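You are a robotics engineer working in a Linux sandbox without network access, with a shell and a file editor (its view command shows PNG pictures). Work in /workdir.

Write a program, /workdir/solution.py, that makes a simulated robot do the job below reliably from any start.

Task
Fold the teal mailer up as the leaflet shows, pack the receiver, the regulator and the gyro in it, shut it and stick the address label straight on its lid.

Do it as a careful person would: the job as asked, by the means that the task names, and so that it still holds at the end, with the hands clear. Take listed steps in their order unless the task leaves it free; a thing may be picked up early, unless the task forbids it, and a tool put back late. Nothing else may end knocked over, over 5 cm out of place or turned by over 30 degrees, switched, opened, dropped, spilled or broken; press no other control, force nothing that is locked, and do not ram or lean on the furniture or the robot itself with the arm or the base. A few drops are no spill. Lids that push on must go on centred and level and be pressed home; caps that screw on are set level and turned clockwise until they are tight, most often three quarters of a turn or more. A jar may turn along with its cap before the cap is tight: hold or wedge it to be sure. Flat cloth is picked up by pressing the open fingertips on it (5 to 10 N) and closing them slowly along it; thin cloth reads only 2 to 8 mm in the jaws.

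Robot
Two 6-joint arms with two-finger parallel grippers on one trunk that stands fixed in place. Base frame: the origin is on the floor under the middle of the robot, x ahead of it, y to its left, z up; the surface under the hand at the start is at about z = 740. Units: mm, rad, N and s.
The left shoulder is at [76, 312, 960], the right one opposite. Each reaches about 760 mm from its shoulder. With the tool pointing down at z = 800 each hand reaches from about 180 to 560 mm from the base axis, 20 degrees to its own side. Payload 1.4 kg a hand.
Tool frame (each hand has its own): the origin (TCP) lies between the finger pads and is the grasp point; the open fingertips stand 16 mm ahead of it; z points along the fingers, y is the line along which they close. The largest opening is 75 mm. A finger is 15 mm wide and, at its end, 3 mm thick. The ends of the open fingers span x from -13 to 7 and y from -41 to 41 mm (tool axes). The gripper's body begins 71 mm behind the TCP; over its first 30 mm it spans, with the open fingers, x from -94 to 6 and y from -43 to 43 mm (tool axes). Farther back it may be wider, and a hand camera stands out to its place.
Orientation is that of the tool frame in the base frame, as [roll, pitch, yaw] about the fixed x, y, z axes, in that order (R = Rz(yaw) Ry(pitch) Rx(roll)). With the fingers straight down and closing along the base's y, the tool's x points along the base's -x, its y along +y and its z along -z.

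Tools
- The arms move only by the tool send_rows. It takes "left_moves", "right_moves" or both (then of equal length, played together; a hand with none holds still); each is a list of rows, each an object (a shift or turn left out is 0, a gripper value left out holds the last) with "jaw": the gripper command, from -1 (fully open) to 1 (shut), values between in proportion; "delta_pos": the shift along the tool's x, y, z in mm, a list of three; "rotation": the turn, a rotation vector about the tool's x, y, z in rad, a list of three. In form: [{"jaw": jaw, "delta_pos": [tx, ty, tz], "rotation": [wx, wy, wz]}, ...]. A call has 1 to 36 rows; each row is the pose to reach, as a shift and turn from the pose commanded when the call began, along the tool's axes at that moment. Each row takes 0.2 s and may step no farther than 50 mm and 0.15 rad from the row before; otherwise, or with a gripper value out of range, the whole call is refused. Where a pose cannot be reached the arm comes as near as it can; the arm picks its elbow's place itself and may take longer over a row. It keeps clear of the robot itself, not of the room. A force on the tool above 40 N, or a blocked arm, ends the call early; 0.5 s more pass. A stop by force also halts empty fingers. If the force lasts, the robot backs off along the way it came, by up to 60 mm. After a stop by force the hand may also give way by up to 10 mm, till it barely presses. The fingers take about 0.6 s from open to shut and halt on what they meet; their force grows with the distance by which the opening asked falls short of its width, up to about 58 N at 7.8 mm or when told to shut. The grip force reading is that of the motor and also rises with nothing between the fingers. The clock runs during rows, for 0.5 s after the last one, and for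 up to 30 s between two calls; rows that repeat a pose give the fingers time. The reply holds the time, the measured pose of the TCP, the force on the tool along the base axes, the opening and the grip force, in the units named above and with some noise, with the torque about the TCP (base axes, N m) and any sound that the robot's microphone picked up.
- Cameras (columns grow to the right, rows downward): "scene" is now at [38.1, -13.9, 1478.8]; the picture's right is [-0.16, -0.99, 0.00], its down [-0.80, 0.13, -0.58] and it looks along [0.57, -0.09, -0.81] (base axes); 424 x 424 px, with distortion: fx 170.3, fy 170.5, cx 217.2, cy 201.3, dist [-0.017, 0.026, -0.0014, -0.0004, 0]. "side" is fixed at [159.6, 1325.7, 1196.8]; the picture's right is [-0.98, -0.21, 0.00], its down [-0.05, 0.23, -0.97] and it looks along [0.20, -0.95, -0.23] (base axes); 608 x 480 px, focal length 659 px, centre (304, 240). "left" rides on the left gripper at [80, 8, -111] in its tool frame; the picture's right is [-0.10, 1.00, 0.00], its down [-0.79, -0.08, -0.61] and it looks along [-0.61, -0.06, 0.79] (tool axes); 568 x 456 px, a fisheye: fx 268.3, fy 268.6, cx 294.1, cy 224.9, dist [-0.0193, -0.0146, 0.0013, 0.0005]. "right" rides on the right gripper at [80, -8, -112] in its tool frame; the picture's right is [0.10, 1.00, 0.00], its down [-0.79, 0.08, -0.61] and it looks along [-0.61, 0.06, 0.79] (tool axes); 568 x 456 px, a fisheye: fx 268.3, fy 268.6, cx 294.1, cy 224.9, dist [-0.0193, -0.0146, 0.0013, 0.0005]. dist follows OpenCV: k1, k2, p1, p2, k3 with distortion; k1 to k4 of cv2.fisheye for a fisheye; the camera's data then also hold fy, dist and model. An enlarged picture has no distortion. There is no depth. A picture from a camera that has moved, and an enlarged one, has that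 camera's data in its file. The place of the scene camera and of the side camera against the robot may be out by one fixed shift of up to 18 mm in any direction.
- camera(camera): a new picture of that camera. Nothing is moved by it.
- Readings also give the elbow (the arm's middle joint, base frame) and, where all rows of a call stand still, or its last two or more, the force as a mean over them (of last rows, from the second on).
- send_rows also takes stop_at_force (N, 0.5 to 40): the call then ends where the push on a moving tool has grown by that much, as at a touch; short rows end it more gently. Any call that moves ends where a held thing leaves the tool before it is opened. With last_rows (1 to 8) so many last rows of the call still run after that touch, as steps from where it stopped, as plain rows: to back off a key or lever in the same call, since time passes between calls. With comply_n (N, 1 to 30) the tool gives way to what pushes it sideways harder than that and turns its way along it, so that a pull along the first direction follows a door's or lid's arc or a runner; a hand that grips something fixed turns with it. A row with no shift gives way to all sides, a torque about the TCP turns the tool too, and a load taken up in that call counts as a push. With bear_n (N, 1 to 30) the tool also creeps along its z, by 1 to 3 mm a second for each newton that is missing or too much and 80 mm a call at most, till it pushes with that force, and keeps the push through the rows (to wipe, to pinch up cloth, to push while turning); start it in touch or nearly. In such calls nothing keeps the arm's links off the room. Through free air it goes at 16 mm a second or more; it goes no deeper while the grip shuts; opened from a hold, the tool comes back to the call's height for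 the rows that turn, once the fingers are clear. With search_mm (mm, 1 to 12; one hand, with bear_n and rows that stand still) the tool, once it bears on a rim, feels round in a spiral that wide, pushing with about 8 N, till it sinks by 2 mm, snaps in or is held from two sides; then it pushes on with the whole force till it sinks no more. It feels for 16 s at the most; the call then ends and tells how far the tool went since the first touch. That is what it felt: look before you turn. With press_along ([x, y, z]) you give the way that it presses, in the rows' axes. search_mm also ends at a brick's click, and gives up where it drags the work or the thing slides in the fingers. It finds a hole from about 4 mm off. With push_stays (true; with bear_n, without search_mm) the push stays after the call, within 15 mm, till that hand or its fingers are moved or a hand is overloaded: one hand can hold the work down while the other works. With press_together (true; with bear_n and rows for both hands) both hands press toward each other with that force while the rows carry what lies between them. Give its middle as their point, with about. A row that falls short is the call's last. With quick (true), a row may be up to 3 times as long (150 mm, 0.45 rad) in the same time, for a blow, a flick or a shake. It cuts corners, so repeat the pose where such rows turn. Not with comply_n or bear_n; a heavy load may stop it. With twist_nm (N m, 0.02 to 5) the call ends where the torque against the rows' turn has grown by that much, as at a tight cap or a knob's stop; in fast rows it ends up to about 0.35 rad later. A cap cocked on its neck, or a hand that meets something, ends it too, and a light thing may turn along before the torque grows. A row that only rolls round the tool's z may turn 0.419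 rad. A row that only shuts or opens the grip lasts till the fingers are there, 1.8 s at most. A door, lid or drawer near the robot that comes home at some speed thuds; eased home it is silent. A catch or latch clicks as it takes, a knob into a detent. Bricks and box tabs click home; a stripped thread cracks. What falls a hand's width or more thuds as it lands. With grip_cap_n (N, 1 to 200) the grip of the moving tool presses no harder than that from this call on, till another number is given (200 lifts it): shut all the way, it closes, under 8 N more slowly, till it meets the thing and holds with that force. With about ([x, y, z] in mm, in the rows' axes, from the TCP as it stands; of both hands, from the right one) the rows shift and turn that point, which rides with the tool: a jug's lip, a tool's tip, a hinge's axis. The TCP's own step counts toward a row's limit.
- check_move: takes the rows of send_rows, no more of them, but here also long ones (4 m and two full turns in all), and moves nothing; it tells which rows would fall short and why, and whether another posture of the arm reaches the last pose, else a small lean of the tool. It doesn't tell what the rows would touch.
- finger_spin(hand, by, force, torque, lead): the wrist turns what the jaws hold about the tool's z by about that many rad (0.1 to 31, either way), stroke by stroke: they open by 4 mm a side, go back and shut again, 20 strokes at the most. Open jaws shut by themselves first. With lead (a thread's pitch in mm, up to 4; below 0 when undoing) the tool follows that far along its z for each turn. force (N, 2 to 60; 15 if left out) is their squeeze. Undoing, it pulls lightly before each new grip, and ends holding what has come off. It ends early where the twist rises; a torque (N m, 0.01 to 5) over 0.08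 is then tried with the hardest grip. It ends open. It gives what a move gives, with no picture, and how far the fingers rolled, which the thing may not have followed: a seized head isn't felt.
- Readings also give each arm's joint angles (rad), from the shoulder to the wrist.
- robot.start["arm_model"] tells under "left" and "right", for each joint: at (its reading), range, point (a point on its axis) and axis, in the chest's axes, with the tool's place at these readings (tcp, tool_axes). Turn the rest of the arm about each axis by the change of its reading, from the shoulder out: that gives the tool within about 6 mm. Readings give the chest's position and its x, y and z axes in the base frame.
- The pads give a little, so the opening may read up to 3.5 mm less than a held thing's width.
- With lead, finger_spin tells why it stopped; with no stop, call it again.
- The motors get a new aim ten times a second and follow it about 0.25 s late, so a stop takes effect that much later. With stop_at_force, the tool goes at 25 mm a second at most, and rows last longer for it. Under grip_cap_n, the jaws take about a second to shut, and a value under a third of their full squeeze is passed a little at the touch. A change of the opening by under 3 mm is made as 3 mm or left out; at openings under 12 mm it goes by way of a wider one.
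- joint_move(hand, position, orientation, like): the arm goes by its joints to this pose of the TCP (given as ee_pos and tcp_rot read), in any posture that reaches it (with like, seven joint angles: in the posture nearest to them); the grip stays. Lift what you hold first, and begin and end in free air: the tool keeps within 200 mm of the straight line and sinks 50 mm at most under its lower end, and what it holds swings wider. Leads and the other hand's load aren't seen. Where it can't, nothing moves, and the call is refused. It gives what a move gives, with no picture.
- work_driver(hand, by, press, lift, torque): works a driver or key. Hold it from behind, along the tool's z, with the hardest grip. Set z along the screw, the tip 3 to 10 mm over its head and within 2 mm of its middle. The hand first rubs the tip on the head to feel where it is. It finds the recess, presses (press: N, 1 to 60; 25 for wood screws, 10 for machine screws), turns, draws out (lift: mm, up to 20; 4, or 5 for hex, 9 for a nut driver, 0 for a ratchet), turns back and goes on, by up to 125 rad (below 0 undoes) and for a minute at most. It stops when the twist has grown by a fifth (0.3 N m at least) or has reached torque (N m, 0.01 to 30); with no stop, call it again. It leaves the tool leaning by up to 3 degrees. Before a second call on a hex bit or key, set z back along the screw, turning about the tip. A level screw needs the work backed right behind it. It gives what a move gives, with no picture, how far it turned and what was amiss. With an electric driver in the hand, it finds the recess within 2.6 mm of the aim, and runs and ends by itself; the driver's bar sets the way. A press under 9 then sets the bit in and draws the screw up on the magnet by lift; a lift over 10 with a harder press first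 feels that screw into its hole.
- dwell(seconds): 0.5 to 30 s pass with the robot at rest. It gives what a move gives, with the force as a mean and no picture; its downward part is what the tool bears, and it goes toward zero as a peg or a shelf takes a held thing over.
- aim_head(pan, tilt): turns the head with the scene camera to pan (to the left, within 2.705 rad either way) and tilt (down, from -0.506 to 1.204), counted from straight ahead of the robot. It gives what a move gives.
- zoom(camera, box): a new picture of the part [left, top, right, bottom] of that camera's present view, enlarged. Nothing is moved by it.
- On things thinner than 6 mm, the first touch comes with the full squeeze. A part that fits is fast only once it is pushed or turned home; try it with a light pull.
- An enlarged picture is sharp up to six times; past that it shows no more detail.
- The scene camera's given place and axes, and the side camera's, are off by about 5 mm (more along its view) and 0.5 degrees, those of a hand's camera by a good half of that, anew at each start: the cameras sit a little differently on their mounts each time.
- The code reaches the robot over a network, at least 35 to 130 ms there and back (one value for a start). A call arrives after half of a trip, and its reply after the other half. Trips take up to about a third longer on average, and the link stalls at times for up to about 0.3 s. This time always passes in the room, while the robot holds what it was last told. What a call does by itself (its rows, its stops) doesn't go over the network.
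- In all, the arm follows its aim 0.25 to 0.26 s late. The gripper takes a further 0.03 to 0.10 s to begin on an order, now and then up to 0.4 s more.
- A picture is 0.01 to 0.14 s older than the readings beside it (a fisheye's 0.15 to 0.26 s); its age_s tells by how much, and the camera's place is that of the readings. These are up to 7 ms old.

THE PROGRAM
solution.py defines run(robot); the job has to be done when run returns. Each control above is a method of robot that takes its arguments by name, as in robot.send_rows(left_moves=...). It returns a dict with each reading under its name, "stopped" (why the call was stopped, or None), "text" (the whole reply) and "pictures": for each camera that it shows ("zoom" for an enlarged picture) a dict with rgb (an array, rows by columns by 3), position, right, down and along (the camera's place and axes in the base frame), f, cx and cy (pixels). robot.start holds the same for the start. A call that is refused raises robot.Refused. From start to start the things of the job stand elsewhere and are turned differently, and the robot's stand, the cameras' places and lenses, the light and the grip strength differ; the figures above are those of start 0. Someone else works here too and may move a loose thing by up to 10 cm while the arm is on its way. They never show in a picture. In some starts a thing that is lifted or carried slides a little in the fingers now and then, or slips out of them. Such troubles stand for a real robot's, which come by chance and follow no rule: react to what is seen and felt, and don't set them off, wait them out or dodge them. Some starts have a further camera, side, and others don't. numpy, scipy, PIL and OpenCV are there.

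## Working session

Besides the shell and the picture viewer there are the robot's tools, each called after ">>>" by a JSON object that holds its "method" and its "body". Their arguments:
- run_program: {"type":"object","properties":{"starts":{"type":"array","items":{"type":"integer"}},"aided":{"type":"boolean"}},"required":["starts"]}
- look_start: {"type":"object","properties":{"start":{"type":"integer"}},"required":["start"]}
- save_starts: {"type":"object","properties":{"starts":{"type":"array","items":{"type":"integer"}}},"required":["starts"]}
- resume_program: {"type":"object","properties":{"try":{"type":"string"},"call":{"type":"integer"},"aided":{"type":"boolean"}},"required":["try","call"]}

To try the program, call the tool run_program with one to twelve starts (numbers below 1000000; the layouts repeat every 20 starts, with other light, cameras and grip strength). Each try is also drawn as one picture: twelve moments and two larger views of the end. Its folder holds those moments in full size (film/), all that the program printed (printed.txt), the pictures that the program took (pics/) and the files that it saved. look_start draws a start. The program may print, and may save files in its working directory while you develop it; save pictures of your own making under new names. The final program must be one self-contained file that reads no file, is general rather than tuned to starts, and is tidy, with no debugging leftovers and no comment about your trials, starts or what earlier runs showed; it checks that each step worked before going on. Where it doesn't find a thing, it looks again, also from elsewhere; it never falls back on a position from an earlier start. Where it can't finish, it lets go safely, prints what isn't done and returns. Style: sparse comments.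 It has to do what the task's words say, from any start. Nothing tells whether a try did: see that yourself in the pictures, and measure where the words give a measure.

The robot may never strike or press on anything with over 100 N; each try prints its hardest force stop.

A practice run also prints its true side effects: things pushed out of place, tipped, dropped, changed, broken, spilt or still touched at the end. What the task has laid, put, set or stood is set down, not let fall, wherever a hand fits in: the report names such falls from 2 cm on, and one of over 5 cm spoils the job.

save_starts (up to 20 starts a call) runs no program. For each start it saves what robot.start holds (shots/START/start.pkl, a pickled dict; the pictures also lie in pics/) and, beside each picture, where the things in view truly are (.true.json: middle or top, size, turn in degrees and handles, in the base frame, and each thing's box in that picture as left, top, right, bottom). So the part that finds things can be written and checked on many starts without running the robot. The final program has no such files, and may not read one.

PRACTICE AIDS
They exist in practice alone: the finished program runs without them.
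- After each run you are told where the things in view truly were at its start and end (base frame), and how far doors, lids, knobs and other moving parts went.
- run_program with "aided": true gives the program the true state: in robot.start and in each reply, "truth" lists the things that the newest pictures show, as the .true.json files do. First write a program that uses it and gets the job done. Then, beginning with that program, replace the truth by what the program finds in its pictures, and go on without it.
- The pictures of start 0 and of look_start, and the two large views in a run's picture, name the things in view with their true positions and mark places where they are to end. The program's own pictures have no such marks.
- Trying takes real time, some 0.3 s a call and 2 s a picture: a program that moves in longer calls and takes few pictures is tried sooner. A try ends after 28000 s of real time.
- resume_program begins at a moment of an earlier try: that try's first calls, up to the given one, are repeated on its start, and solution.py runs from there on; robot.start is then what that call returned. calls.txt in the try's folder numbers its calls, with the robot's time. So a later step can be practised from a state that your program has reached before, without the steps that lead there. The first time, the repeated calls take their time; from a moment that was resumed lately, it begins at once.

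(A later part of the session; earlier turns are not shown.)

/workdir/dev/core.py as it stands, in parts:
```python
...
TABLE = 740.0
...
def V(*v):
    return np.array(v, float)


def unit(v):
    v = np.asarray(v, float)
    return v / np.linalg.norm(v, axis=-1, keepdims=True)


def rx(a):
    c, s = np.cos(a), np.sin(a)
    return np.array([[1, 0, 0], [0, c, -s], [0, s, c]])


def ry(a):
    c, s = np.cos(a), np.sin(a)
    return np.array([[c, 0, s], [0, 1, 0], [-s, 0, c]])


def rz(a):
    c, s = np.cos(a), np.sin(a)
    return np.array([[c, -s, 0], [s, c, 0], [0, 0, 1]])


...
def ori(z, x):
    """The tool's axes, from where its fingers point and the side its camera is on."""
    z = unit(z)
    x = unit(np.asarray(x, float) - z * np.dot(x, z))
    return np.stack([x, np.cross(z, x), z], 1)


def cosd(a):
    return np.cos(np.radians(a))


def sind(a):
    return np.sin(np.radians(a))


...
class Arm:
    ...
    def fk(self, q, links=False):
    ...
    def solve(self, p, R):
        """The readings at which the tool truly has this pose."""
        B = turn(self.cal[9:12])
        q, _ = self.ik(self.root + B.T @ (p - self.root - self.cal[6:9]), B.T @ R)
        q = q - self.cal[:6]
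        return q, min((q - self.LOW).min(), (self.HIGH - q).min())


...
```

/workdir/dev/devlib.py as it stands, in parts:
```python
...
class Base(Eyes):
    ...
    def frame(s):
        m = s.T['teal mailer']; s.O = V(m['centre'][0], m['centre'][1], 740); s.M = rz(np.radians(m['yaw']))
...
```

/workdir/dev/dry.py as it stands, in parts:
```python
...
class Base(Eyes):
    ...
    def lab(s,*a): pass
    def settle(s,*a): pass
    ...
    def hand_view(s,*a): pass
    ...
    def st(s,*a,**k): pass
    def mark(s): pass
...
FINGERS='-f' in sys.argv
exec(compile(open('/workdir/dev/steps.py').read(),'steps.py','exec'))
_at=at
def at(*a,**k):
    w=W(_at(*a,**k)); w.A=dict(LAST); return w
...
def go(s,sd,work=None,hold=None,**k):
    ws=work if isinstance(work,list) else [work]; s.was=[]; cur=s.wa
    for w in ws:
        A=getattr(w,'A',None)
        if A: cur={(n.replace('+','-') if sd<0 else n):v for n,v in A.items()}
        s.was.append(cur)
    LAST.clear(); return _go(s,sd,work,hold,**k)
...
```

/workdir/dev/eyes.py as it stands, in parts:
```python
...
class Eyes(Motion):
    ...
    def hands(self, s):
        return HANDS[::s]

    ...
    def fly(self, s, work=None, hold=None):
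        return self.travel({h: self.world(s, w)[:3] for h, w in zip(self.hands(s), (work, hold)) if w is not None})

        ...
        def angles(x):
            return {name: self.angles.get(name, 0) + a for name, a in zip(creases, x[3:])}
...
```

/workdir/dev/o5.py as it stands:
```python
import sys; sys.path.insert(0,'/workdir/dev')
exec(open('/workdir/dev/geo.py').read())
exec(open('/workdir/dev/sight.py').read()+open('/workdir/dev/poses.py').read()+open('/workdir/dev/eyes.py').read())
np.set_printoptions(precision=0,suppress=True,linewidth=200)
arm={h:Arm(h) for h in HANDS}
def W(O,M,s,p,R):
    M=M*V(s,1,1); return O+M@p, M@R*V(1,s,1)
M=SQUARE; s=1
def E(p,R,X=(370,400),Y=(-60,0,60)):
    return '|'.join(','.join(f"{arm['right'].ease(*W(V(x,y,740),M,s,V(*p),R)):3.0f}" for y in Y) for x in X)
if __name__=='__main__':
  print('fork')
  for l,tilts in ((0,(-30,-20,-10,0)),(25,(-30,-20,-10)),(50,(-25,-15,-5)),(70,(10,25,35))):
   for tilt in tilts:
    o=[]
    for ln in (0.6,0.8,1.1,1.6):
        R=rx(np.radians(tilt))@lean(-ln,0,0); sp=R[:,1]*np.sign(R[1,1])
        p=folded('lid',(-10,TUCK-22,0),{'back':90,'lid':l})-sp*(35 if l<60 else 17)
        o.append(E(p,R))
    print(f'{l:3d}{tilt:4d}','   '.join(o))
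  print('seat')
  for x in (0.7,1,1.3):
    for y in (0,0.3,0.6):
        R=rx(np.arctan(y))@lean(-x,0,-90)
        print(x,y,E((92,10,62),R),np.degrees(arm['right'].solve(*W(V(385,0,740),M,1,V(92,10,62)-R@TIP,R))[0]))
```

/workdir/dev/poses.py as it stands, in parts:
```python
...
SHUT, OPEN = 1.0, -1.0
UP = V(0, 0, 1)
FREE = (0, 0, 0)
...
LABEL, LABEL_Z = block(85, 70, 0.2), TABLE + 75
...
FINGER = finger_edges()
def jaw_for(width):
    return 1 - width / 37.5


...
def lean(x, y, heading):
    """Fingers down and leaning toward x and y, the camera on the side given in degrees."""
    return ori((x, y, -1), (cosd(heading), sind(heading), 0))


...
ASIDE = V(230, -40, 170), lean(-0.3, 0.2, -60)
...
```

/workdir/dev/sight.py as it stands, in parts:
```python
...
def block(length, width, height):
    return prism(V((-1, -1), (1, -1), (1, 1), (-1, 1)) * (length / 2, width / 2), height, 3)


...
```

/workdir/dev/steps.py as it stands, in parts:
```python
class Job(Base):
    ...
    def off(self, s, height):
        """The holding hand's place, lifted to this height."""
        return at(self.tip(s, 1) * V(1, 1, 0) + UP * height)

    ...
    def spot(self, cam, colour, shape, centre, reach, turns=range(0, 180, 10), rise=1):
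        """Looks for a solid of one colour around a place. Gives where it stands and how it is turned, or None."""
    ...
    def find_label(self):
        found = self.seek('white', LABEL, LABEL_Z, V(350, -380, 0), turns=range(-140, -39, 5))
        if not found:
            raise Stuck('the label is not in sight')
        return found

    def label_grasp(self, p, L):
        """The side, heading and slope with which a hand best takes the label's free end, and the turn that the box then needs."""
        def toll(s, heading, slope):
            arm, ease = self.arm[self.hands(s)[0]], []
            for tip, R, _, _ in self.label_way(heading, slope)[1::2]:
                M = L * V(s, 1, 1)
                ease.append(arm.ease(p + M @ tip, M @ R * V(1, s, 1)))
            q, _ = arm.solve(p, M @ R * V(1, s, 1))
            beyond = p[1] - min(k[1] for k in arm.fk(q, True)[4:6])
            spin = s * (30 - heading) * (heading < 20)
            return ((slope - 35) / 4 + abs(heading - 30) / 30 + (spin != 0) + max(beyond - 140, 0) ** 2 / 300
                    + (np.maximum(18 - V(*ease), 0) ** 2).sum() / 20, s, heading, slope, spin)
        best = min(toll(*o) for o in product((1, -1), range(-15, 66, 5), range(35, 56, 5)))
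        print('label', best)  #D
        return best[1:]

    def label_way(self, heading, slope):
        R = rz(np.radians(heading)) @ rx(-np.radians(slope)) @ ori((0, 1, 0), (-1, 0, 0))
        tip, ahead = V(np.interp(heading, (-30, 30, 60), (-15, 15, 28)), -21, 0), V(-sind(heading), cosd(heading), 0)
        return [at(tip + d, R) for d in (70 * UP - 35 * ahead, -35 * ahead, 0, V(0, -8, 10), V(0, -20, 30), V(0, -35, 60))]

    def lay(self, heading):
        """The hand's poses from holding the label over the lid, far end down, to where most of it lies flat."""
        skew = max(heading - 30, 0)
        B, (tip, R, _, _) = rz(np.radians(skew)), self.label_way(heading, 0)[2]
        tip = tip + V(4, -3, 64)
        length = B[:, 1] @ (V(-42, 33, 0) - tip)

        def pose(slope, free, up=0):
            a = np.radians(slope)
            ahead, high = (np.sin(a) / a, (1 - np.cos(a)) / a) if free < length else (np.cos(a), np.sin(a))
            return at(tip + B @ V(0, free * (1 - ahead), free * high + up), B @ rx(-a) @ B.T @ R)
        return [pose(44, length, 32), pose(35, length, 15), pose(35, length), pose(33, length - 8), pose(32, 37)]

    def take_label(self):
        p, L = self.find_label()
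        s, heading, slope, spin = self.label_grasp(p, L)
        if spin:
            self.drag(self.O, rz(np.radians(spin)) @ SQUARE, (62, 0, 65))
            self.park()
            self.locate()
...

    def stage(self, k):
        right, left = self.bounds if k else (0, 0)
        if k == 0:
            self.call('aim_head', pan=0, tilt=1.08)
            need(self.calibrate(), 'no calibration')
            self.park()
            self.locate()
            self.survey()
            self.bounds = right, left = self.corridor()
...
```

```bash
cd /workdir && cat dev/box.py dev/sight.py dev/poses.py dev/eyes.py dev/devlib.py
```

```text
# ---------------------------------------------------------------- the mailer
# Its frame: the middle of the base on the table, x along it to the right, y toward the lid.

CARD = 3.0
FRONT, SIDE, EAR, LID, TUCK, WING, TOP, INNER = 56.5, 93.2, 90.0, 119.1, 228.4, 83.0, 156.3, 163.05


def both(half):
    return half + [(-x, y) for x, y in half[::-1]]


def make_panels():
    """For each panel: its parent, a point of its crease, the way it extends, its flat outline."""
    ear = [(90, 60), (138.6, 60), (142.2, 63.5), (142.2, 101.5), (117.4, 115.4), (90, 117.5)]
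    wing = [(83, 121.5), (95, 125), (108, 132), (121, 145.3), (135.4, 167.8), (135.4, 203), (83, 221.7)]
    panels = {
        'base': (None, (0, 0), (0, 1), both([(SIDE, -FRONT), (SIDE, FRONT)])),
        'front': ('base', (0, -FRONT), (0, -1), both([(4, -109), (10, -114), (11, -119.3), (90, -119.3), (90, -FRONT)])),
        'back': ('base', (0, FRONT), (0, 1), both([(90, FRONT), (90, LID)])),
        'lid': ('back', (0, LID), (0, 1), both([(82.7, LID), (82.7, TUCK)])),
        'tuck': ('lid', (0, TUCK), (0, 1), both([(77, TUCK), (77, 266), (74.5, 275), (67, 282.5), (58, 285)]))}
    for s, tag in ((1, '+'), (-1, '-')):
        for name, parent, at, outline in (
                ('front ear', 'front', EAR, [(x, -y) for x, y in ear[::-1]]), ('back ear', 'back', EAR, ear),
                ('wing', 'lid', WING, wing),
                ('outer', 'base', SIDE, [(SIDE, -56.8), (TOP, -56.8), (TOP, 56.8), (SIDE, 56.8)]),
                ('top', 'outer' + tag, TOP, [(TOP, -53.3), (INNER, -53.3), (INNER, 53.3), (TOP, 53.3)]),
                ('inner', 'top' + tag, INNER, [(INNER, -53.3), (224, -50.7), (224, 50.7), (INNER, 53.3)])):
            panels[name + tag] = (parent, (s * at, 0), (s, 0), [(s * x, y) for x, y in outline[::s]])
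    return panels


PANELS = make_panels()


def fold(angles):
    """For each panel the turn and shift that take its flat points to their places."""
    frames = {}
    for name, (parent, at, way, _) in PANELS.items():
        R, t = frames.get(parent, (np.eye(3), np.zeros(3)))
        Q = turn(V(way[1], -way[0], 0) * np.radians(angles.get(name, 0)))
        c = V(*at, CARD / 2)
        frames[name] = (R @ Q, t + R @ (c - Q @ c))
    return frames


def folded(panel, point, angles):
    R, t = fold(angles)[panel]
    return R @ V(*point) + t


# ---------------------------------------------------------------- sight
# A solid is a list of prisms, each two matching rings of points. Tints are log(R/G), log(B/G).

TINTS = {'table': (0.19, -0.33), 'grey': (0, 0), 'teal': (-0.62, 0), 'green': (-0.48, -0.45),
         'blue': (-0.26, 0.38), 'yellow': (0.17, -1.2), 'white': (9, 9)}
INKS = {'teal': (-1, 0.6, 0.4), 'green': (-0.5, 1, -0.5), 'blue': (-0.7, -0.3, 1), 'yellow': (0.5, 0.5, -1), 'white': (0, 0, 0.6)}
KIND = {name: k for k, name in enumerate(TINTS)}
BEHIND = {'teal': ('table',), 'white': ('table', 'teal', 'grey')}


def sort_colours(cam):
    """Gives each pixel one of the kinds, with the table as the measure of cast and brightness."""
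    cam['soft'] = cv2.GaussianBlur(cam['rgb'].astype(np.float32), (0, 0), 0.7)
    level = np.log(cam['soft'] + 4)
    tint = level[..., ::2] - level[..., 1:2]
    wood = (np.linalg.norm(tint - TINTS['table'], axis=-1) < 0.16) & (level[..., 1] > 4)
    light = np.median(level[wood][:, 1]) if wood.sum() > 500 else 5.0
    if wood.sum() > 500:
        tint = tint - np.median(tint[wood], 0) + TINTS['table']
    kinds = np.argmin([((tint - t) ** 2).sum(-1) for t in TINTS.values()], 0)
    kinds[level[..., 1] < light - 1.9] = KIND['grey']
    kinds[(kinds == KIND['grey']) & (level[..., 1] > light - 0.3)] = KIND['white']
    cam['kinds'] = kinds
    return cam


def sample(image, u, order=0, outside=-1):
    return map_coordinates(image, [u[..., 1] - 0.5, u[..., 0] - 0.5], order=order, cval=outside)


def prism(outline, height, step=5):
    corners = np.array(outline, float)
    ring = [a + (b - a) * t for a, b in zip(corners, np.roll(corners, -1, 0))
            for n in [max(int(np.linalg.norm(b - a) / step), 1)] for t in np.r_[0.001, np.arange(0.5, n) / n, 0.999]]
    return np.array([np.c_[ring, [z] * len(ring)] for z in (0, height)])


def block(length, width, height):
    return prism(V((-1, -1), (1, -1), (1, 1), (-1, 1)) * (length / 2, width / 2), height, 3)


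def paint(shape, rings):
    mask = np.zeros(shape, np.uint8)
    for ring in rings:
        cv2.fillPoly(mask, [np.round((np.clip(ring, -2000, 3000) - 0.5) * 16).astype(np.int32)], 1, shift=4)
    return mask


def silhouette(cam, solid):
    """The solid's points on its outline in a picture: their numbers, pixels and outward normals."""
    pixels = [project(cam, p) for p in solid]
    mask = paint(cam['kinds'].shape, [ring for p in pixels for ring in p])
    found, first = [], 0
    for u in pixels:
        along = np.roll(u[0], -1, 0) - np.roll(u[0], 1, 0)
        n = along[:, ::-1] * (1, -1) / (np.linalg.norm(along, axis=1, keepdims=True) + 1e-9)
        n *= np.sign((n * np.linalg.norm(along, axis=1, keepdims=True) * u[0]).sum())
        k = np.arange(len(n))
        ring = (u * n).sum(-1).argmax(0)
        found.append((first + ring * len(n) + k, u[ring, k], n))
        first += 2 * len(n)
    k, u, n = (np.concatenate(c) for c in zip(*found))
    free = (sample(mask, u + 1.6 * n, 0, 1) == 0) & (sample(mask, u + 4 * n, 0, 1) == 0)
    return k[free], u[free], n[free]


def fit(cam, colour, model, spread, reach):
    """Moves model(x) till its outline lies on the edges of that colour, seeking them within reach (pixels).
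    Gives x, its covariance, the number of points that agree and their share among those in sight."""
    spread = np.array(spread, float)
    ink = cam['soft'] @ np.float32(INKS[colour])
    behind = [KIND[k] for k in BEHIND.get(colour, ('table', 'white', 'teal', 'grey'))]
    points = lambda x: np.vstack([p.reshape(-1, 3) for p in model(x)])
    x = np.zeros(len(spread))
    for r in np.maximum(reach * V(1, 1, 0.8, 0.6, 0.4, 0.25, 0.15, 0.1, 0), 2.5):
        k, u, n = silhouette(cam, model(x))
        s = np.arange(-r - 3, r + 3.01, 0.5)
        line = u[:, None] + s[:, None] * n[:, None]
        kinds, shade = sample(cam['kinds'], line), sample(ink, line, 1)
        fall = (shade[:, 4:-8] - shade[:, 8:-4]) * (kinds[:, :-12] == KIND[colour]) * np.isin(kinds[:, 12:], behind)
        fall = fall * (1 - 0.4 * np.abs(s[6:-6]) / r)
        gap, seen = s[6:-6][fall.argmax(1)], fall.max(1, initial=0) > 4
        J = np.stack([((project(cam, points(x + e)[k]) - u) * n).sum(1) * 100 for e in np.diag(spread / 100)], 1)
        step = np.zeros(len(x))
        for _ in range(6):
            weight = seen / ((r / 3) ** 2 + (gap - J @ step) ** 2)
            A = J.T @ (J * weight[:, None]) + np.eye(len(x))
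            step = np.linalg.solve(A, J.T @ (weight * gap) - x / spread)
        x = x + step * spread
    agree = (seen & (np.abs(gap - J @ step) < 1.6)).sum()
    clash = ((kinds[:, 0] == KIND['table']) | (kinds[:, -1] == KIND[colour])).sum()
    return x, np.linalg.inv(A) * np.outer(spread, spread), agree, agree / (agree + clash + 1e-9)


def search(cam, colour, solid, centre, reach, turns, grain=3.0):
    """The shift and turn about a point that lay a solid best over that colour, within reach (mm)."""
    def shadow(P):
        d = P - cam['p']
        return (cam['p'] + d * (centre[2] - cam['p'][2]) / np.minimum(d[..., 2:], -1) - centre)[..., :2] / grain
    half = int(max(np.linalg.norm(shadow(p), axis=-1).max() for p in solid) + 6)
    wide = half + int(reach / grain)
    grid = np.stack(np.meshgrid(*[np.arange(-wide, wide) + 0.5] * 2, 0), -1)[:, :, 0] * grain + centre
    kinds = sample(cam['kinds'], project(cam, grid))
    against = [KIND[k] for k in BEHIND.get(colour, ('table', 'white', 'teal'))]
    votes = (kinds == KIND[colour]).astype(np.float32) - np.isin(kinds, against)
    best = (-np.inf,)
    for a in np.radians(turns):
        mask = paint((2 * half, 2 * half), [half + ring for p in solid for ring in shadow(centre + (p - centre) @ rz(a).T)])
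        rim = cv2.dilate(mask, np.ones((9, 9), np.uint8)) - mask
        _, score, _, where = cv2.minMaxLoc(cv2.matchTemplate(votes, mask - np.float32(rim), cv2.TM_CCORR))
        best = max(best, (score / (mask.sum() + rim.sum()), *((V(*where) + half - wide) * grain), a))
    return V(*best[1:3], 0), best[3], best[0]


CARDS = {name: prism(panel[3], CARD) for name, panel in PANELS.items()}


def mailer(O, M, angles):
    return [CARDS[name] @ (M @ R).T + (O + M @ t) for name, (R, t) in fold(angles).items()]


# ---------------------------------------------------------------- the job
# Steps are written for the right hand at work and the left one holding; s = -1 mirrors them.

SHUT, OPEN = 1.0, -1.0
UP = V(0, 0, 1)
FREE = (0, 0, 0)
BACK = 88
TAG = {1: '+', -1: '-'}
WALLS = {s: {name + tag: 90 for name in ('front ear', 'back ear', 'outer', 'top', 'inner')} for s, tag in TAG.items()}
# colour, size and place along the mailer
PARTS = {'receiver': ('green', (56, 34, 16), 0), 'gyro': ('yellow', (42, 30, 16), 48), 'regulator': ('blue', (52, 32, 18), -48)}
LABEL, LABEL_Z = block(85, 70, 0.2), TABLE + 75


def finger_edges():
    back = np.arange(0, 72, 2.0)
    slope, thick = np.interp(back, (0, 48, 59, 69), (-6, -48, -60, -94)), np.interp(back, (0, 28, 76), (3, 7, 25))
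    return np.vstack([np.stack([x + 0 * back, y, -back], 1) for x in (slope, 6.5) for y in (thick, 0 * back)])


FINGER = finger_edges()


def jaw_for(width):
    return 1 - width / 37.5


def at(p=None, R=None, jaw=None, F=None):
    return p, R, jaw, F


def lean(x, y, heading):
    """Fingers down and leaning toward x and y, the camera on the side given in degrees."""
    return ori((x, y, -1), (cosd(heading), sind(heading), 0))


SQUARE = rz(-np.pi / 2)
PRY, PIN, HOLD, DRAG = lean(-0.09, 0.2, -90), lean(0.45, 0.35, -142), lean(0.35, 0, 188), lean(-0.6, 0.25, -15)
ASIDE = V(230, -40, 170), lean(-0.3, 0.2, -60)
PINCH = V(-56, -58.3, 38), lean(0.75, 0.05, 180)


def mirrored(point):
    p, R, jaw, F = point
    flip = V(-1, 1, 1)
    return (None if p is None else flip * p, None if R is None else flip[:, None] * R * V(1, -1, 1), jaw, None if F is None else flip * F)


def corner(R, way):
    """From the middle of the shut fingertips to their corner that lies farthest this way."""
    return R @ (np.tanh(8 * (R.T @ V(*way))) * V(6.5, 3, 0))


def blend(x, keys, values):
    return V(*[np.interp(x, keys, column) for column in np.transpose(values)])


def behind(panel, point, angles, R, force=0.0):
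    """The shut fingers just touching a panel's outer face, their tips at this point of it."""
    Q, t = fold(angles)[panel]
    P = np.vstack([FINGER, FINGER * V(1, -1, 1)]) @ R.T @ Q + V(*point, 0)
    outline = np.array(PANELS[panel][3], np.float32)
    depth = max(z for x, y, z in P if cv2.pointPolygonTest(outline, (x, y), True) > -1)
    return at(Q @ V(*point, -depth) + t, R, SHUT, force * Q[:, 2])


class Stuck(Exception):
    pass


def need(done, trouble):
    if not done:
        raise Stuck(trouble)


VIEWS = [((140, -30, 190), (0, 0.6, -125)), ((140, 100, 190), (-1.6, 0.2, -160)), ((140, 40, 150), (-1.6, 0.6, -90)),
         ((80, 40, 150), (-1.6, 0.6, 15)), ((80, 100, 120), (-1, -0.15, 15)), ((140, 100, 45), (0, 0.2, -55)),
         ((140, -30, 45), (0, -0.15, -55)), ((110, 30, 45), (-0.3, 0.55, -90))]


class Eyes(Motion):
    """Keeps track of the mailer (O, M, angles) and moves the hands in its frame."""

    def __init__(self, robot):
        super().__init__(robot)
        self.O, self.M, self.angles = V(400, 0, TABLE), SQUARE, {}
        self.head, self.scene, self.mount = np.zeros(6), None, {}
        for h, arm in self.arm.items():
            cam, (p, R) = camera_of(robot.start['pictures'][h]), arm.read
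            self.mount[h] = R.T @ (cam['p'] - p), R.T @ cam['R']

    def hands(self, s):
        return HANDS[::s]

    def world(self, s, point):
        p, R, jaw, F = (*point, None, None, None)[:4]
        M = self.M * V(s, 1, 1)
        return (None if p is None else self.O + M @ V(*p), None if R is None else M @ R * V(1, s, 1), jaw,
                None if F is None else M @ V(*F))

    def go(self, s, work=None, hold=None, speed=180.0, rate=0.65, **extra):
        paths = {h: [self.world(s, w) for w in (way if isinstance(way, list) else [way])]
                 for h, way in zip(self.hands(s), (work, hold)) if way is not None}
        return self.move(paths, speed, rate, **extra)

    def fly(self, s, work=None, hold=None):
        return self.travel({h: self.world(s, w)[:3] for h, w in zip(self.hands(s), (work, hold)) if w is not None})

    def pair(self, spot, p, R):
        """Both hands go to mirrored poses about a spot on the table."""
        self.travel({h: (spot + SQUARE @ (V(s, 1, 1) * p), SQUARE * V(s, 1, 1) @ R * V(1, s, 1), SHUT) for h, s in SIGN.items()})

    def park(self):
        self.pair(V(400, 0, TABLE), (400, -170, 210), lean(0, 0, -125))

    def tip(self, s, k=0):
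        """Where the working (k = 0) or the holding hand's fingertips are meant to be."""
        return V(s, 1, 1) * (self.M.T @ (self.aim(self.hands(s)[k])[0] - self.O))

    def felt(self, s, k=0):
        """Where they are."""
        return V(s, 1, 1) * (self.M.T @ (self.pose(self.hands(s)[k])[0] - self.O))

    def pinches(self, s, k=0):
        return 1.2 < self.width(self.hands(s)[k]) < 8

    def wait(self, seconds):
        self.call('dwell', seconds=seconds)

    def hand_view(self, h):
        cam = camera_of(self.call('camera', camera=h)['pictures'][h])
        p, R = self.arm[h].eye(self.arm[h].q)
        return sort_colours({**cam, 'p': p + R @ self.mount[h][0], 'R': R @ self.mount[h][1]})

    def scene_view(self, centre=None, half=None):
        """The head's whole picture, or an enlarged one of the place around a point."""
        if centre is None:
            cam = camera_of(self.call('camera', camera='scene')['pictures']['scene'])
            self.scene = {**cam, 'rgb': None, 'size': cam['rgb'].shape[1::-1]}
        else:
            half = min(half * self.scene['f'] / np.linalg.norm(centre - self.scene['p']), min(self.scene['size']) / 2 - 1)
            u = np.clip(project(self.scene, centre), half, V(*self.scene['size']) - half)
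            cam = camera_of(self.call('zoom', camera='scene', box=[*(u - half).tolist(), *(u + half).tolist()])['pictures']['zoom'])
        return sort_colours({**cam, 'p': cam['p'] + self.head[:3], 'R': turn(self.head[3:]) @ cam['R']})

    def fit_flat(self, cam):
        O, M = self.O, self.M
        x, _, agree, share = fit(cam, 'teal', lambda x: mailer(O + V(*x[:2], 0), rz(x[2]) @ M, {}), (15, 15, 0.1), 14)
        return (O + V(*x[:2], 0), rz(x[2]) @ M) if agree > 100 and share > 0.8 else None

    def find_blank(self):
        cam = self.scene_view()
        self.O, self.M = V(380, 0, TABLE), SQUARE
        shift, spin, _ = search(cam, 'teal', mailer(self.O, self.M, {}), self.O, 280, range(-180, 180, 4), 5)
        self.O, self.M = self.O + shift, rz(spin) @ self.M
        cam = self.scene_view(self.O + 80 * self.M[:, 1], 330)
        found = self.fit_flat(cam)
        if found:
            self.O, self.M = found
            return cam

    def gauge(self, h, first):
        """Where a hand stands against the flat blank, by its camera, and how sure that is."""
        cam, arm, blank = self.hand_view(h), self.arm[h], mailer(self.O, self.M, {})
        p, R = arm.eye(arm.q)
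        x, doubt, agree, share = fit(cam, 'teal', lambda x: [p + x[:3] + (P - p) @ turn(x[3:]).T for P in blank],
                                     [12] * 3 + [0.06] * 3, 36 if first else 24)
        if not (agree > 100 and share > 0.8): print(h, x[:3], np.degrees(x[3:]), agree, round(share, 2), np.sqrt(np.diag(doubt))[:3])  #D
        if agree > 100 and share > 0.8:
            back = self.M.T @ turn(-x[3:])
            weight = np.linalg.cholesky(np.linalg.inv(doubt + np.diag([0.7 ** 2] * 3 + [0.003 ** 2] * 3))).T
            return h, arm.q, self.M.T @ (p - self.O) - back @ x[:3], back @ R, weight

    def adjust(self, views, O, M):
        """Fits both arms' errors and the blank's place to all that the hands saw. Gives the worst misfit."""
        spread = np.r_[Arm.SPREAD, Arm.SPREAD, 15, 15, 0.03]
        cals = lambda x: dict(zip(HANDS, x[:36].reshape(2, 18) + Arm.USUAL))

        def misfit(x):
            out, cal, origin, axes = [x / spread], cals(x), O + V(*x[36:38], 0), rz(x[38]) @ M
            for h, q, p, R, weight in views:
                at_p, at_R = self.arm[h].eye(q, cal[h])
                out.append(weight @ np.r_[origin + axes @ p - at_p, turn_of(axes @ R @ at_R.T)])
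            return np.concatenate(out)
        best = least_squares(misfit, np.zeros(39), x_scale=spread, max_nfev=5)
        for h, cal in cals(best.x).items():
            self.arm[h].cal = cal
        self.O, self.M = O + V(*best.x[36:38], 0), rz(best.x[38]) @ M
        return np.abs(best.fun[39:]).max()

    def calibrate(self):
        """Learns the true places of both hands and of the head's camera from the flat blank."""
        self.head = np.zeros(6)
        self.park()
        overview = self.find_blank()
        if not overview:
            return False
        O, M, views = self.O, self.M, []
        spot = V(np.clip(O[0] + 50, 340, 420), np.clip(O[1], -45, 45), TABLE)
        for k, (p, R) in enumerate(VIEWS):
            self.pair(spot, p, lean(*R))
            self.wait(0.5)
            views += filter(None, [self.gauge(h, k < 2) for h in HANDS])
            worst = self.adjust(views, O, M)
        if worst > 5 or min(sum(v[0] == h for v in views) for h in HANDS) < len(VIEWS) - 2:
            return False
        blank, eye = mailer(self.O, self.M, {}), overview['p']
        x, _, agree, share = fit(overview, 'teal', lambda x: [eye + (P - eye - x[:3]) @ turn(x[3:]) for P in blank], [10] * 3 + [0.01] * 3, 26)
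        self.head = x
        print('head', x[:3], np.degrees(x[3:]), agree, share, 'worst', worst)  #D
        return agree > 100 and share > 0.8

    def locate(self, *creases):
        """Finds the mailer anew, with the angles of these creases. Gives how far it had moved, or None."""
        def model(x):
            return mailer(O + V(*x[:2], 0), rz(x[2]) @ M, {**self.angles, **angles(x)})

        def angles(x):
            return {name: self.angles.get(name, 0) + a for name, a in zip(creases, x[3:])}
        O, M = self.O, self.M
        for wide in (False, True):
            if wide:
                shift, spin, _ = search(self.scene_view(O, 420), 'teal', mailer(O, M, self.angles), O, 130, range(-45, 46, 3), 4)
                O, M = O + shift, rz(spin) @ M
            cam = self.scene_view(O + M @ V(0, 70, 30), 290)
            x, _, agree, share = fit(cam, 'teal', model, (10, 10, 0.06, *[10] * len(creases)), 18)
            print('  locate', wide, x[:2], np.degrees(x[2]).round(1), {k: round(a) for k, a in angles(x).items()}, agree, round(share, 2))  #D
            if agree > 50 and share > 0.7:
                O, M = O + V(*x[:2], 0), rz(x[2]) @ M
                moved = np.linalg.norm(O - self.O) + 200 * np.linalg.norm(turn_of(M @ self.M.T))
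                self.O, self.M, self.angles = O, M, {**self.angles, **angles(x)}
                return moved

    def survey(self):
        """Notes which parts of the table other things take up."""
        cam = self.scene_view(V(400, 0, TABLE), 540)
        self.edge = min(P[..., 0].min() for P in mailer(self.O, self.M, {}))
        grid = np.stack(np.meshgrid(np.arange(self.edge + 10, 800, 5), np.arange(-520, 520, 5), TABLE), -1)[:, :, 0]
        taken = ~np.isin(sample(cam['kinds'], project(cam, grid)), (KIND['table'], KIND['teal']))
        self.taken = grid[cv2.morphologyEx(np.uint8(taken), cv2.MORPH_OPEN, np.ones((3, 3), np.uint8)) > 0]

    def corridor(self):
        """The bounds of the free table to the right and left of where the mailer is folded."""
        y = self.taken[np.abs(self.taken[:, 0] - 400) < 80, 1]
        return y[y < self.O[1] - 80].max(initial=-480), y[y > self.O[1] + 80].min(initial=480)

    def ease(self, s, work=(), hold=()):
        return [self.arm[h].ease(*self.world(s, w)[:2]) for h, way in zip(self.hands(s), (work, hold)) for w in way]

import pickle, base64
np.set_printoptions(precision=1, suppress=True, linewidth=200)
SHORT = {'front wall':'F','back wall':'B','lid':'L','right outer wall':'Ro','right wall top':'Rt','right inner wall':'Ri','left outer wall':'Lo','left wall top':'Lt','left inner wall':'Li','right front ear':'Rfe','left front ear':'Lfe','right back ear':'Rbe','left back ear':'Lbe','right lid wing':'Rw','left lid wing':'Lw','tuck flap':'T'}
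class Base(Eyes):
    def __init__(s, robot):
        s.log = []; s.T = {}; s.n = 0
        (Motion if STATE else Eyes).__init__(s, robot)
        if STATE:
            st = pickle.loads(base64.b64decode(STATE))
            for h in HANDS: s.arm[h].__dict__.update(st['arm'][h])
            s.__dict__.update(st['vars'])
    def mark(s):
        pickle.dump(dict(arm={h: s.arm[h].__dict__ for h in HANDS}, vars={k: v for k, v in s.__dict__.items() if k not in ('log', 'robot', 'arm', 'reply')}), open(f'state{s.n}.pkl', 'wb')); print('MARK', s.n)
    def note(s, r):
        for t in r.get('truth', []): s.T[t['name'].replace('teal mailer ', '')] = t
        return super().note(r)
    def call(s, name, **k):
        r = super().call(name, **k); s.n += 1; s.log.append((name, k, r))
        e = ' | '.join(l for l in r['text'].split('\n') if not l.startswith(('left_', 'right_', 'clock', 'chest', 'head', 'left joints allow', 'right joints allow', 'stops so far')))
        if e and name not in ('zoom', 'camera'): print(f'[{s.n}]  !', e[:250])
        return r
    def frame(s):
        m = s.T['teal mailer']; s.O = V(m['centre'][0], m['centre'][1], 740); s.M = rz(np.radians(m['yaw']))
    def st(s, sd, tag='', both=False, only=False):
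        tr = {t['name'].replace('teal mailer ', ''): t for t in s.reply.get('truth', [])}
        m = tr.get('teal mailer'); S = V(sd,1,1); I = lambda v: ','.join(f'{x:.0f}' for x in np.round(v)+0.)
        mm = '' if m is None else f"box {I(s.M.T@(V(*m['centre'])-s.O))} {m['yaw']-np.degrees(np.arctan2(s.M[1,0], s.M[0,0])):.0f}" + (f" t{m['tilt']}" if m['tilt'] else '')
        o = ''
        for h in HANDS[::sd][:1+both-only]:
            o += f" {h[0]} {I(S*(s.M.T@(s.pose(h)[0]-s.O)))} d {I(S*(s.M.T@(s.aim(h)[0]-s.pose(h)[0])))} F {I(S*(s.M.T@V(*s.reply[h+'_force'])))}" + (f" w{s.width(h):.0f}" if s.width(h) > 1 else '')
        print(f'[{s.n}]', tag, o, mm, ' '.join(f"{SHORT.get(n, n)}={t['now']:.0f}" for n, t in tr.items() if 'now' in t and abs(t['now']) > 1.5))
    def lk(s, cam, P, half): return s.scene_view(s.O+s.M@V(*P), half)
    def see(s, sd, tag): s.lk('scene', (0, 70, 30), 290); s.st(sd, tag)
    def lab(s, sd, tag):
        s.lk('scene', (0, 0, 70), 110); t = s.T['address label']; m = s.T['teal mailer']; s.st(sd, tag, True)
        print('   label', rz(-np.radians(m['yaw']))@(V(*t['centre'])-m['centre']), t['yaw']-m['yaw'], t['tilt'], t['foot_top_z'])
    def cam(s, c): return s.call('camera', camera=c)
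    def save(s): s.mark(); pickle.dump(s.log, open('log.pkl', 'wb'))
```

```bash
cd /workdir && cat dev/o8.py; echo ------; cat dev/x.py; echo ------; cat dev/x1.py; echo -----; cat dev/e.py; echo ----; cat o; cat f; cat p
```

```text
exec(open('/workdir/dev/o5.py').read().split("if __name__")[0])
import json,glob
def truth(n):
    T={}
    for f in glob.glob(f'/workdir/shots/{n}/pics/*.true.json'):
        d=json.load(open(f)); d=d if isinstance(d,list) else d.get('things',d.get('truth'))
        for t in d: T[t['name']]=t
    return T
def lp(h,dip,tw,t=0):
    A,B=rx(-np.radians(dip)),ry(-np.radians(tw))
    sheet=ry(-np.radians(tw+8)*t)@(V(52.5,0,0)+rx(-np.radians(dip+2)*t)@V(0,-45,0))
    return V(-42.5,35,0)+sheet+B@(V(21,0,0)+A@V(0,-12,0)), B@A@rz(np.radians(h))@ori((0,1,0),(-1,0,0))
def clear(h,dip,tw):
    p,R=lp(h,dip,tw); P=p+np.vstack([FINGER,FINGER*V(1,-1,1)])@R.T
    return P[(P[:,0]<95)&(P[:,1]>-60),2].min()
from itertools import product
print('lay: best ease,dip,twist for box at')
LAYS={}
for h in range(0,81,10):
    o=[]
    for O in ((370,0),(400,0),(385,60),(385,-30)):
        best=[]
        for dip,tw in product(range(5,51,5),range(0,51,5)):
            if clear(h,dip,tw)<1: continue
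            e=min(arm['right'].ease(*W(V(*O,740),SQUARE,1,p+V(4,-3,65),R)) for p,R in (lp(h,dip,tw),lp(h,dip,tw,1)))
            best.append((max(18-e,0)**2/20+(dip+tw/2)/8,round(e),dip,tw))
        o.append(min(best)[1:])
    print(h,o)
for n in range(20):
    l=truth(n)['address label']; p=V(*l['centre']); L=rz(np.radians(l['yaw'])); o=[]
    for s in (1,-1):
        A=arm[HANDS[::s][0]]; M=L*V(s,1,1)
        for h in range(10,81,10):
            best=[]
            for dip,tw in product(range(10,51,10),range(10,51,10)):
                t,R=lp(h,dip,tw); ahead=unit(R[:,2]*V(1,1,0))
                e=min(A.ease(p+M@(t+d),M@R*V(1,s,1)) for d in (-35*ahead-6*UP,0,V(-10,-15,60)))
                q,_=A.solve(p+M@t,M@R*V(1,s,1)); beyond=p[1]-min(k[1] for k in A.fk(q,True)[4:6])
                best.append((max(18-e,0)**2/20+(dip+tw/2)/8+max(beyond-140,0)**2/300,round(e),dip,tw))
            b=min(best)
            if b[0]<9.5: o.append(f"{'RL'[s<0]}{h}:{b[1]}/{b[2]},{b[3]}")
    print(n,p[:2],l['yaw'],' '.join(o))
------
def run(robot):
    import sys
    b = Job(robot)
    try:
        todo(b)
    except Exception as e:
        import traceback; traceback.print_exc(file=sys.stdout)
    b.save()
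------
def show(self,s,tag):
    c=self.scene_view(self.O+V(0,0,20), 85); t=self.T['address label']
    print(tag,'tip',self.felt(s),'F',self.M.T@V(*self.reply['right_force']),'w',self.width('right'),'label',self.M.T@(V(*t['centre'])-self.O),t['yaw'],t['tilt'],V(*t['foot_top_z'])-815)
def todo(self):
    import sys
    sys.stdout=open('out.txt','w',buffering=1)
    s=1; h,a=30,35
    R=rz(np.radians(h))@rx(-np.radians(a))@ori((0,1,0),(-1,0,0))
    tip=V(31,-22,10); ahead=V(-sind(h),cosd(h),0)
    self.go(s, at(tip-35*ahead-6*UP,R,jaw_for(40))); self.settle('right'); self.go(s, at())
    self.go(s, at(tip), speed=40); show(self,s,'in')
    self.go(s, [at(jaw=jaw_for(14)), at(),at()]); show(self,s,14)
    self.go(s, [at(jaw=SHUT), at(), at()], grip_cap_n=20); show(self,s,'shut')
    for d in ((-1,0,7),(-3,-1,14),(-6,-2,24),(-10,-4,38),(-10,-15,60)):
        self.go(s, at(tip+V(*d)), speed=25); show(self,s,d)
-----
STAGES = range(0, 9)
def run(robot):
    import sys
    out, sys.stdout = sys.stdout, open('out.txt', 'w')
    b = Job(robot)
    try:
        for k in STAGES:
            print('STAGE', k); b.stage(k); print('clock', b.reply['clock']); b.mark()
    except Exception as e:
        import traceback; traceback.print_exc(file=sys.stdout); print(k, repr(e), file=out)
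    b.save(); sys.stdout.close(); sys.stdout = out
----
#!/bin/bash
cat /workdir/runs/$(printf %03d $1)_start${2:-*}/out.txt | sed -E 's/ (Lfe|Rfe|Lbe|Rbe|Lo|Ro)=(89|90)//g; s/ [LR][ti]=(8[5-9]|9[0-5])//g; s/ [LR]w=9[6-9]//g; s/ [FB]=(8[89]|9[01])//g; s/np.float64//g' | cut -c1-${W:-170}
#!/bin/bash
W=400 ./sh "$@" | sed -E 's/ (Lfe|Rfe|Lbe|Rbe|Lo|Ro)=(89|90)//g; s/ [LR][ti]=(8[5-9]|9[0-5])//g; s/ [LR]w=9[6-9]//g' | cut -c1-${W:-170}
#!/bin/bash
# p run [lines]: filtered printed.txt
cat /workdir/runs/$(printf %03d $1)_start${3:-*}/printed.txt | sed -E 's/ (Lfe|Rfe|Lbe|Rbe|Lo|Ro)=(89|90)//g; s/ [LR][ti]=(8[5-9]|9[0-5])//g; s/ [LR]w=9[6-9]//g; s/np.float64//g' | head -${2:-99} | cut -c1-${W:-170}
```

```bash
cd /workdir && python3 - <<'E'
import re
s=open('dev/steps.py').read()
a=s.index("    def label_grasp(self, p, L):"); b=s.index("    def stage(self, k):")
new='''    def label_grasp(self, p, L):
        """The side, the heading and the two tilts with which a hand best takes the label and lays it on."""
        def toll(s, O, M, heading, tilt, shifts):
            arm, M, (tip, R) = self.arm[self.hands(s)[0]], M * V(s, 1, 1), on_label(heading, *tilt)
            ease = min(arm.ease(O + M @ (tip + d), M @ R * V(1, s, 1)) for d in shifts)
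            beyond = p[1] - min(k[1] for k in arm.fk(arm.solve(O + M @ tip, M @ R * V(1, s, 1))[0], True)[4:6])
            return max(18 - ease, 0) ** 2 / 20 + (tilt[0] + tilt[1] / 2) / 8 + max(beyond - 140, 0) ** 2 / 300, tilt

        def clear(tip, R):
            return (tip + np.vstack([FINGER, FINGER * V(1, -1, 1)]) @ R.T)[:, 2].min() > 1
        plans = []
        for s, heading in product((1, -1), range(10, 81, 10)):
            take = min(toll(s, p, L, heading, tilt, (35 * V(sind(heading), -cosd(heading), 0), PEEL[-1])) for tilt in product(range(10, 51, 10), repeat=2))
            lay = min(toll(s, self.O, self.M, heading, tilt, (ON_LID, ON_LID + V(-15, 0, 40)))
                      for tilt in product(range(5, 26, 5), range(15, 41, 5)) if clear(*on_label(heading, *tilt)))
            plans.append((take[0] + lay[0] + abs(heading - 35) / 30, s, heading, take[1], lay[1]))
        print('label', min(plans))  #D
        return min(plans)[1:]

    def take_label(self):
        p, L = self.find_label()
        s, heading, take, lay = self.label_grasp(p, L)
        box, (tip, R) = (self.O, self.M), on_label(heading, *take)
        start = tip - 35 * unit(R[:, 2] * V(1, 1, 0)) - 6 * UP
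        self.O, self.M = p, L
        self.fly(s, at(start + 70 * UP, R, jaw_for(40)))
        self.go(s, at(start))
        self.settle(self.hands(s)[0])
        self.go(s, at())
        self.spot(self.hand_view(self.hands(s)[0]), 'white', LABEL, p, 120, range(-140, -39, 5))  #D
        self.go(s, at(tip), speed=40)
        self.go(s, [at(jaw=jaw_for(14)), at(), at(), at(jaw=SHUT), at(), at()], grip_cap_n=20)
        self.st(s, 'label')  #D
        self.go(s, [at(tip + d) for d in PEEL], speed=25)
        self.lab(s, 'peeled')  #D
        self.O, self.M = box
        return s, heading, lay

    def stick_label(self, s, heading, tilt):
        def hold(lift, up=0):
            tip, R = on_label(heading, *tilt, lift)
            return at(tip + ON_LID + up * UP, R)
        self.go(s, hold(1, 30))
        self.fly(s, hold=at((-150, 30, 150), lean(0.6, -0.1, 180), SHUT))
        self.settle(self.hands(s)[0])
        self.go(s, hold(1, 12), speed=60)
        self.lab(s, 'over'); self.mark()  #D
        for t in (1, 0.75, 0.5, 0.25, 0):  #D
            self.go(s, hold(t), speed=15)  #D
            self.lab(s, t)  #D
        self.go(s, hold=[at((-5, 10, 100)), at((-5, 10, 76))])
        self.go(s, hold=[at((-5, 10, 65)), at(F=-8 * UP)], speed=15)
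        self.lab(s, 'pinned')  #D
        self.go(s, [at(self.tip(s) + 3 * UP, jaw=jaw_for(12)), at(), at()], grip_cap_n=200)
        self.lab(s, 'opened')  #D
        back = -hold(0)[1][:, 2]
        self.go(s, [at(self.tip(s) + back * d + UP * z) for d, z in ((14, 0), (28, 0), (50, 15))], speed=20)
        self.lab(s, 'out')  #D
        self.go(s, at(self.tip(s) + V(40, 0, 25)), [at(F=FREE), self.off(s, 85)])
        self.fly(s, at(*ASIDE, SHUT))
        self.lab(s, 'stuck')  #D
        dabs = [at(F=FREE)]
        for x, y in ((28, -22), (28, 22), (-28, 22), (-28, -22), (0, -22), (0, 22)):
            dabs += [at((x, y, 80)), at((x, y, 65)), at(F=-7 * UP), at(F=FREE), at((x, y, 80))]
        self.go(s, hold=dabs + [at((-150, 0, 150))], speed=40)
        self.lab(s, 'dabbed')  #D

'''
s=s[:a]+new+s[b:]
open('dev/steps.py','w').write(s)
s=open('dev/poses.py').read()
s=s.replace("LABEL, LABEL_Z = block(85, 70, 0.2), TABLE + 75\n","LABEL, LABEL_Z, ON_LID = block(85, 70, 0.2), TABLE + 75, V(0, -3, 65)\nPEEL = V((-1, 0, 7), (-3, -1, 14), (-6, -2, 24), (-10, -4, 38), (-10, -15, 60))\n")
s=s.rstrip('\n')+'''


def on_label(heading, dip, twist, lift=0):
    """The hand that pinches the label's near corner, in the label's frame. At lift = 1 only the far corner is down."""
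    A, B = rx(-np.radians(dip)), ry(-np.radians(twist))
    sheet = ry(-np.radians(twist + 8) * lift) @ (V(52.5, 0, 0) + rx(-np.radians(dip + 2) * lift) @ V(0, -45, 0))
    tip = V(-42.5, 35, 0) + sheet + B @ (V(21, 0, 0) + A @ V(0, -12, 0))
    return tip, B @ A @ rz(np.radians(heading)) @ ori((0, 1, 0), (-1, 0, 0))


'''
open('dev/poses.py','w').write(s)
E
cat > dev/x1.py <<'E'
def todo(b):
    import sys
    sys.stdout=open('out.txt','w',buffering=1)
    b.angles.update(lid=91)
    b.stage(8)
E
cat dev/dry.py | head -120; ./mk "dev/x.py dev/x1.py" 94 293 4
```

```text
"""dry run: steps against a fake robot; prints the tightest clearances of each call"""
import sys; sys.path.insert(0,'/workdir/dev')
exec(open('/workdir/dev/geo.py').read())
from lay import truth
exec(open('/workdir/dev/sight.py').read()+open('/workdir/dev/poses.py').read()+open('/workdir/dev/eyes.py').read())
LAST={}
_fold=fold
def fold(angles):
    LAST.update(angles); return _fold(angles)
class W(tuple): pass
_S={}
def cloud(A):
    k=tuple(sorted((n,round(float(v))) for n,v in A.items()))
    if k not in _S:
        if 'flat' not in _S: _S['flat']=sheet({},5)
        F=_fold(A); P={n:v@F[n][0].T+F[n][1] for n,v in _S['flat'].items()}
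        Q=np.vstack(list(P.values()))
        if 'tip' in A: c=V(0,-FRONT,0); Q=np.vstack([v if n.startswith('front') else (v-c)@rx(np.radians(A['tip'])).T+c for n,v in P.items()])
        _S[k]=(cKDTree(Q),np.concatenate([[n]*len(v) for n,v in P.items()]))
    return _S[k]
def things(n):
    T=truth(n); P=np.array([T[k]['centre'] for k in ('receiver','regulator','gyro')]); d=np.linalg.svd(P[:,:2]-P[:,:2].mean(0))[2][0]; l=T['address label']; L=rz(np.radians(l['yaw']))
    B={'tray':(V(*P.mean(0)[:2],746),rz(np.arctan2(d[1],d[0])),V(125,70,6)),'feeder':(V(*l['centre'][:2],777.5)+L@V(0,48,0),L,V(60,59,37.5)),'label':(V(*l['centre']),L,V(42,35,1)),
       'leaflet':(V(LAY[n][0]+[365,366,295,335,333,295,358,322,335,365,338,330,320,312,322,327,335,375,345,318][n],LAY[n][1]-20,740)+ry(np.radians(35))@V(0,0,150),ry(np.radians(35)),V(2,250,150))}
    for k in ('receiver','regulator','gyro','sunscreen'):
        if k in T: B[k]=(V(*T[k]['centre']),rz(np.radians(T[k]['yaw'])),V(*T[k]['size'])/2)
    return B
def apart(P,B): return np.linalg.norm(np.maximum(np.abs((P-B[0])@B[1])-B[2],0),axis=1).min()
class Base(Eyes):
    verbose=True; slack=.6; picking=False
    def __init__(s,n):
        L=LAY[n]; s.B=things(n); s.truth=truth(n); s.angles={}; s.worst={}
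        s.arm={h:Arm(h) for h in HANDS}; s.O,s.M=frame(*L); s.A={}; s.w={h:75 for h in HANDS}; s.time=0; s.rows=[]; s.draw=[]; s.wa={}; s.clicks=2
        for h,a in s.arm.items():
            a.q=a.goal=a.drive=a.ik(V(315,-250*a.sign,957),ori((0,0,-1),(-1,0,0)))[0]; a.sent=a.read=a.fk(a.q)
    def pose(s,h): return s.aim(h)
    def locate(s,*a): return 0
    def see(s,*a): pass
    def lab(s,*a): pass
    def settle(s,*a): pass
    def pinches(s,*a): return True
    def hand_view(s,*a): pass
    def calibrate(s): return True
    def scene_view(s,*a): pass
    def survey(s):
        s.edge=min(P[...,0].min() for P in mailer(s.O,s.M,{})); g=np.stack(np.meshgrid(np.arange(s.edge+10,800,5),np.arange(-520,520,5),740.),-1).reshape(-1,3); ok=g[:,0]>s.B['leaflet'][0][0]-86
        for k,B in s.B.items():
            if k!='leaflet': ok|=(np.abs((g-B[0])@B[1])[:,:2]<B[2][:2]).all(1)
        s.taken=g[ok]
    def st(s,*a,**k): pass
    def mark(s): pass
    def lk(s,*a): pass
    def width(s,h): return s.w[h]
    def call(s,name,**k): s.time+=k.get('seconds',0)+.2
    def move(s,paths,*a,**k):
        n=max(len(w) for w in paths.values()); s.ways=None
        for i in range(n):
            s.wa=s.was[i] if getattr(s,'was',None) and i<len(s.was) else s.wa
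            Motion.move(s,{h:[w[min(i,len(w)-1)]] for h,w in paths.items()},*a,**k)
        s.was=None; s.time+=.7; s.report(); return True
    def travel(s,*a,**k): Motion.travel(s,*a,**k); s.time+=.7; s.report(); return True
    def play(s,steps,**k):
        n=len(next(iter(steps.values()))); s.time+=.2*n
        for i in range(n):
            D={}
            for h,seq in steps.items():
                a=s.arm[h]; q,jaw,F=seq[i]; a.q=a.goal=q; a.push=F
                if jaw is not None: s.w[h]=(1-jaw)*37.5
            if i==n-1 or i%3==2: s.look_over(list(steps),i==n-1)
        return True
    def look_over(s,hs,end):
        T,names=cloud({**s.A,**s.wa}); H={}; R=s.rows
        for h,a in s.arm.items():
            P=parts(a,a.q,s.w[h]); H[h]={n:(v-s.O)@s.M for n,v in P.items()}
            if h in hs:
                m=np.minimum(a.q-a.LOW,a.HIGH-a.q); R.append((h[0]+' m',np.degrees(m.min()),f'j{m.argmin()+1}')); R.append((h[0]+' elbow',np.degrees(a.q[2]-a.LOW[2]),''))
                d=a.q+a.give(a.q,a.push)
                R.append((h[0]+' plank',min(plank(np.vstack(list(x.values()))) for x in (P,parts(a,d,s.w[h]))),''))
                Q=np.vstack(list(P.values())); R+=[(h[0]+' obst '+k,apart(v,B),n) for k,B in s.B.items() if apart(Q[::20],B)<70 for n,v in P.items() if not(n=='finger' and (k=='label' or k=='tray' and s.picking))]
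            for n,v in H[h].items():
                if s.O[2]>750: continue
                if not end and s.wa: continue
                d,i=T.query(v,distance_upper_bound=14)
                for nm in set(names[i[d<14]]):
                    if n!='finger' or FINGERS: R.append((f'{h[0]} {n}:{nm}',d[d<14][names[i[d<14]]==nm].min()-1.5,''))
                R.append((f'{h[0]} {n}:table',v[:,2].min()+(15 if n=='finger' else 0),'') ) if n!='finger' or (h in hs and a.push[2]>-1) else None
        Q=T.data[::7]@s.M.T+s.O; R+=[('card '+k,apart(Q,B),'') for k,B in s.B.items() if s.O[2]<750]
        C={h:np.vstack(list(parts(a,a.q+a.give(a.q,a.push),s.w[h]).values())) for h,a in s.arm.items()}; R.append(('cgap',cKDTree(C['left'][::2]).query(C['right'][::2],distance_upper_bound=60)[0].min(),''))
        Ql=np.vstack(list(H['left'].values()))[::2]; R.append(('gap',cKDTree(Ql).query(np.vstack(list(H['right'].values()))[::2],distance_upper_bound=60)[0].min(),'')); s.H=H
    def report(s):
        f=sys._getframe(2)
        while f.f_code.co_name in ('go','fly','press','both'): f=f.f_back
        B={}
        for k,v,t in s.rows:
            if k not in B or v<B[k][0]: B[k]=(v,t)
        lim=lambda k: 18 if k.endswith(' m') else 40 if 'elbow' in k else 30 if 'plank' in k else 40 if k=='cgap' else 20 if k=='gap' or 'table' in k or 'obst' in k else 2 if 'finger' in k or 'card' in k else 9
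        o=' '.join(f'{k}={v:.0f}{t}' for k,(v,t) in B.items() if v<lim(k))
        for k,(v,t) in B.items():
            if v<lim(k)*s.slack and 'finger' not in k and v<s.worst.get(k,(999,))[0]: s.worst[k]=(v,t,f'{f.f_code.co_name}:{f.f_lineno}')
        if o and s.verbose: print(f'  {f.f_code.co_name}:{f.f_lineno}',o)
        s.rows=[]
    def sumup(s): o=' '.join(f'{k}={v:.0f}{t}@{w}' for k,(v,t,w) in s.worst.items()); s.worst={}; return o
    def pic(s,tag=''):
        ims=[]; T,_=cloud({**s.A,**s.wa})
        for A in (V([1,0,0],[0,-1,0],[0,0,1]),V([1,0,0],[0,0,-1],[0,-1,0]),V([0,1,0],[0,0,-1],[1,0,0])):
            im=np.full((330,420,3),255,np.uint8); L=[(T.data,(150,150,0))]+[(v,{'finger':(0,0,200),'cam':(0,160,0)}.get(n,(60,60,60) if k=='right' else (160,100,100))) for k in s.H for n,v in s.H[k].items() if n!='fore']
            Q=np.vstack([v@A.T for v,c in L]); C=np.vstack([np.tile(c,(len(v),1)) for v,c in L]); o=Q[:,2].argsort(); u=(Q[o,:2]*.85+[210,165 if A[2,2] else 310]).astype(int); ok=(u>=0).all(1)&(u<[420,330]).all(1)
            im[u[ok,1],u[ok,0]]=C[o][ok]; cv2.putText(im,tag,(3,12),0,.4,(0,0,0)); ims.append(im)
        s.draw.append(np.hstack(ims))
FINGERS='-f' in sys.argv
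exec(compile(open('/workdir/dev/steps.py').read(),'steps.py','exec'))
_at=at
def at(*a,**k):
    w=W(_at(*a,**k)); w.A=dict(LAST); return w
_go=Job.go
def go(s,sd,work=None,hold=None,**k):
    ws=work if isinstance(work,list) else [work]; s.was=[]; cur=s.wa
    for w in ws:
        A=getattr(w,'A',None)
        if A: cur={(n.replace('+','-') if sd<0 else n):v for n,v in A.items()}
```

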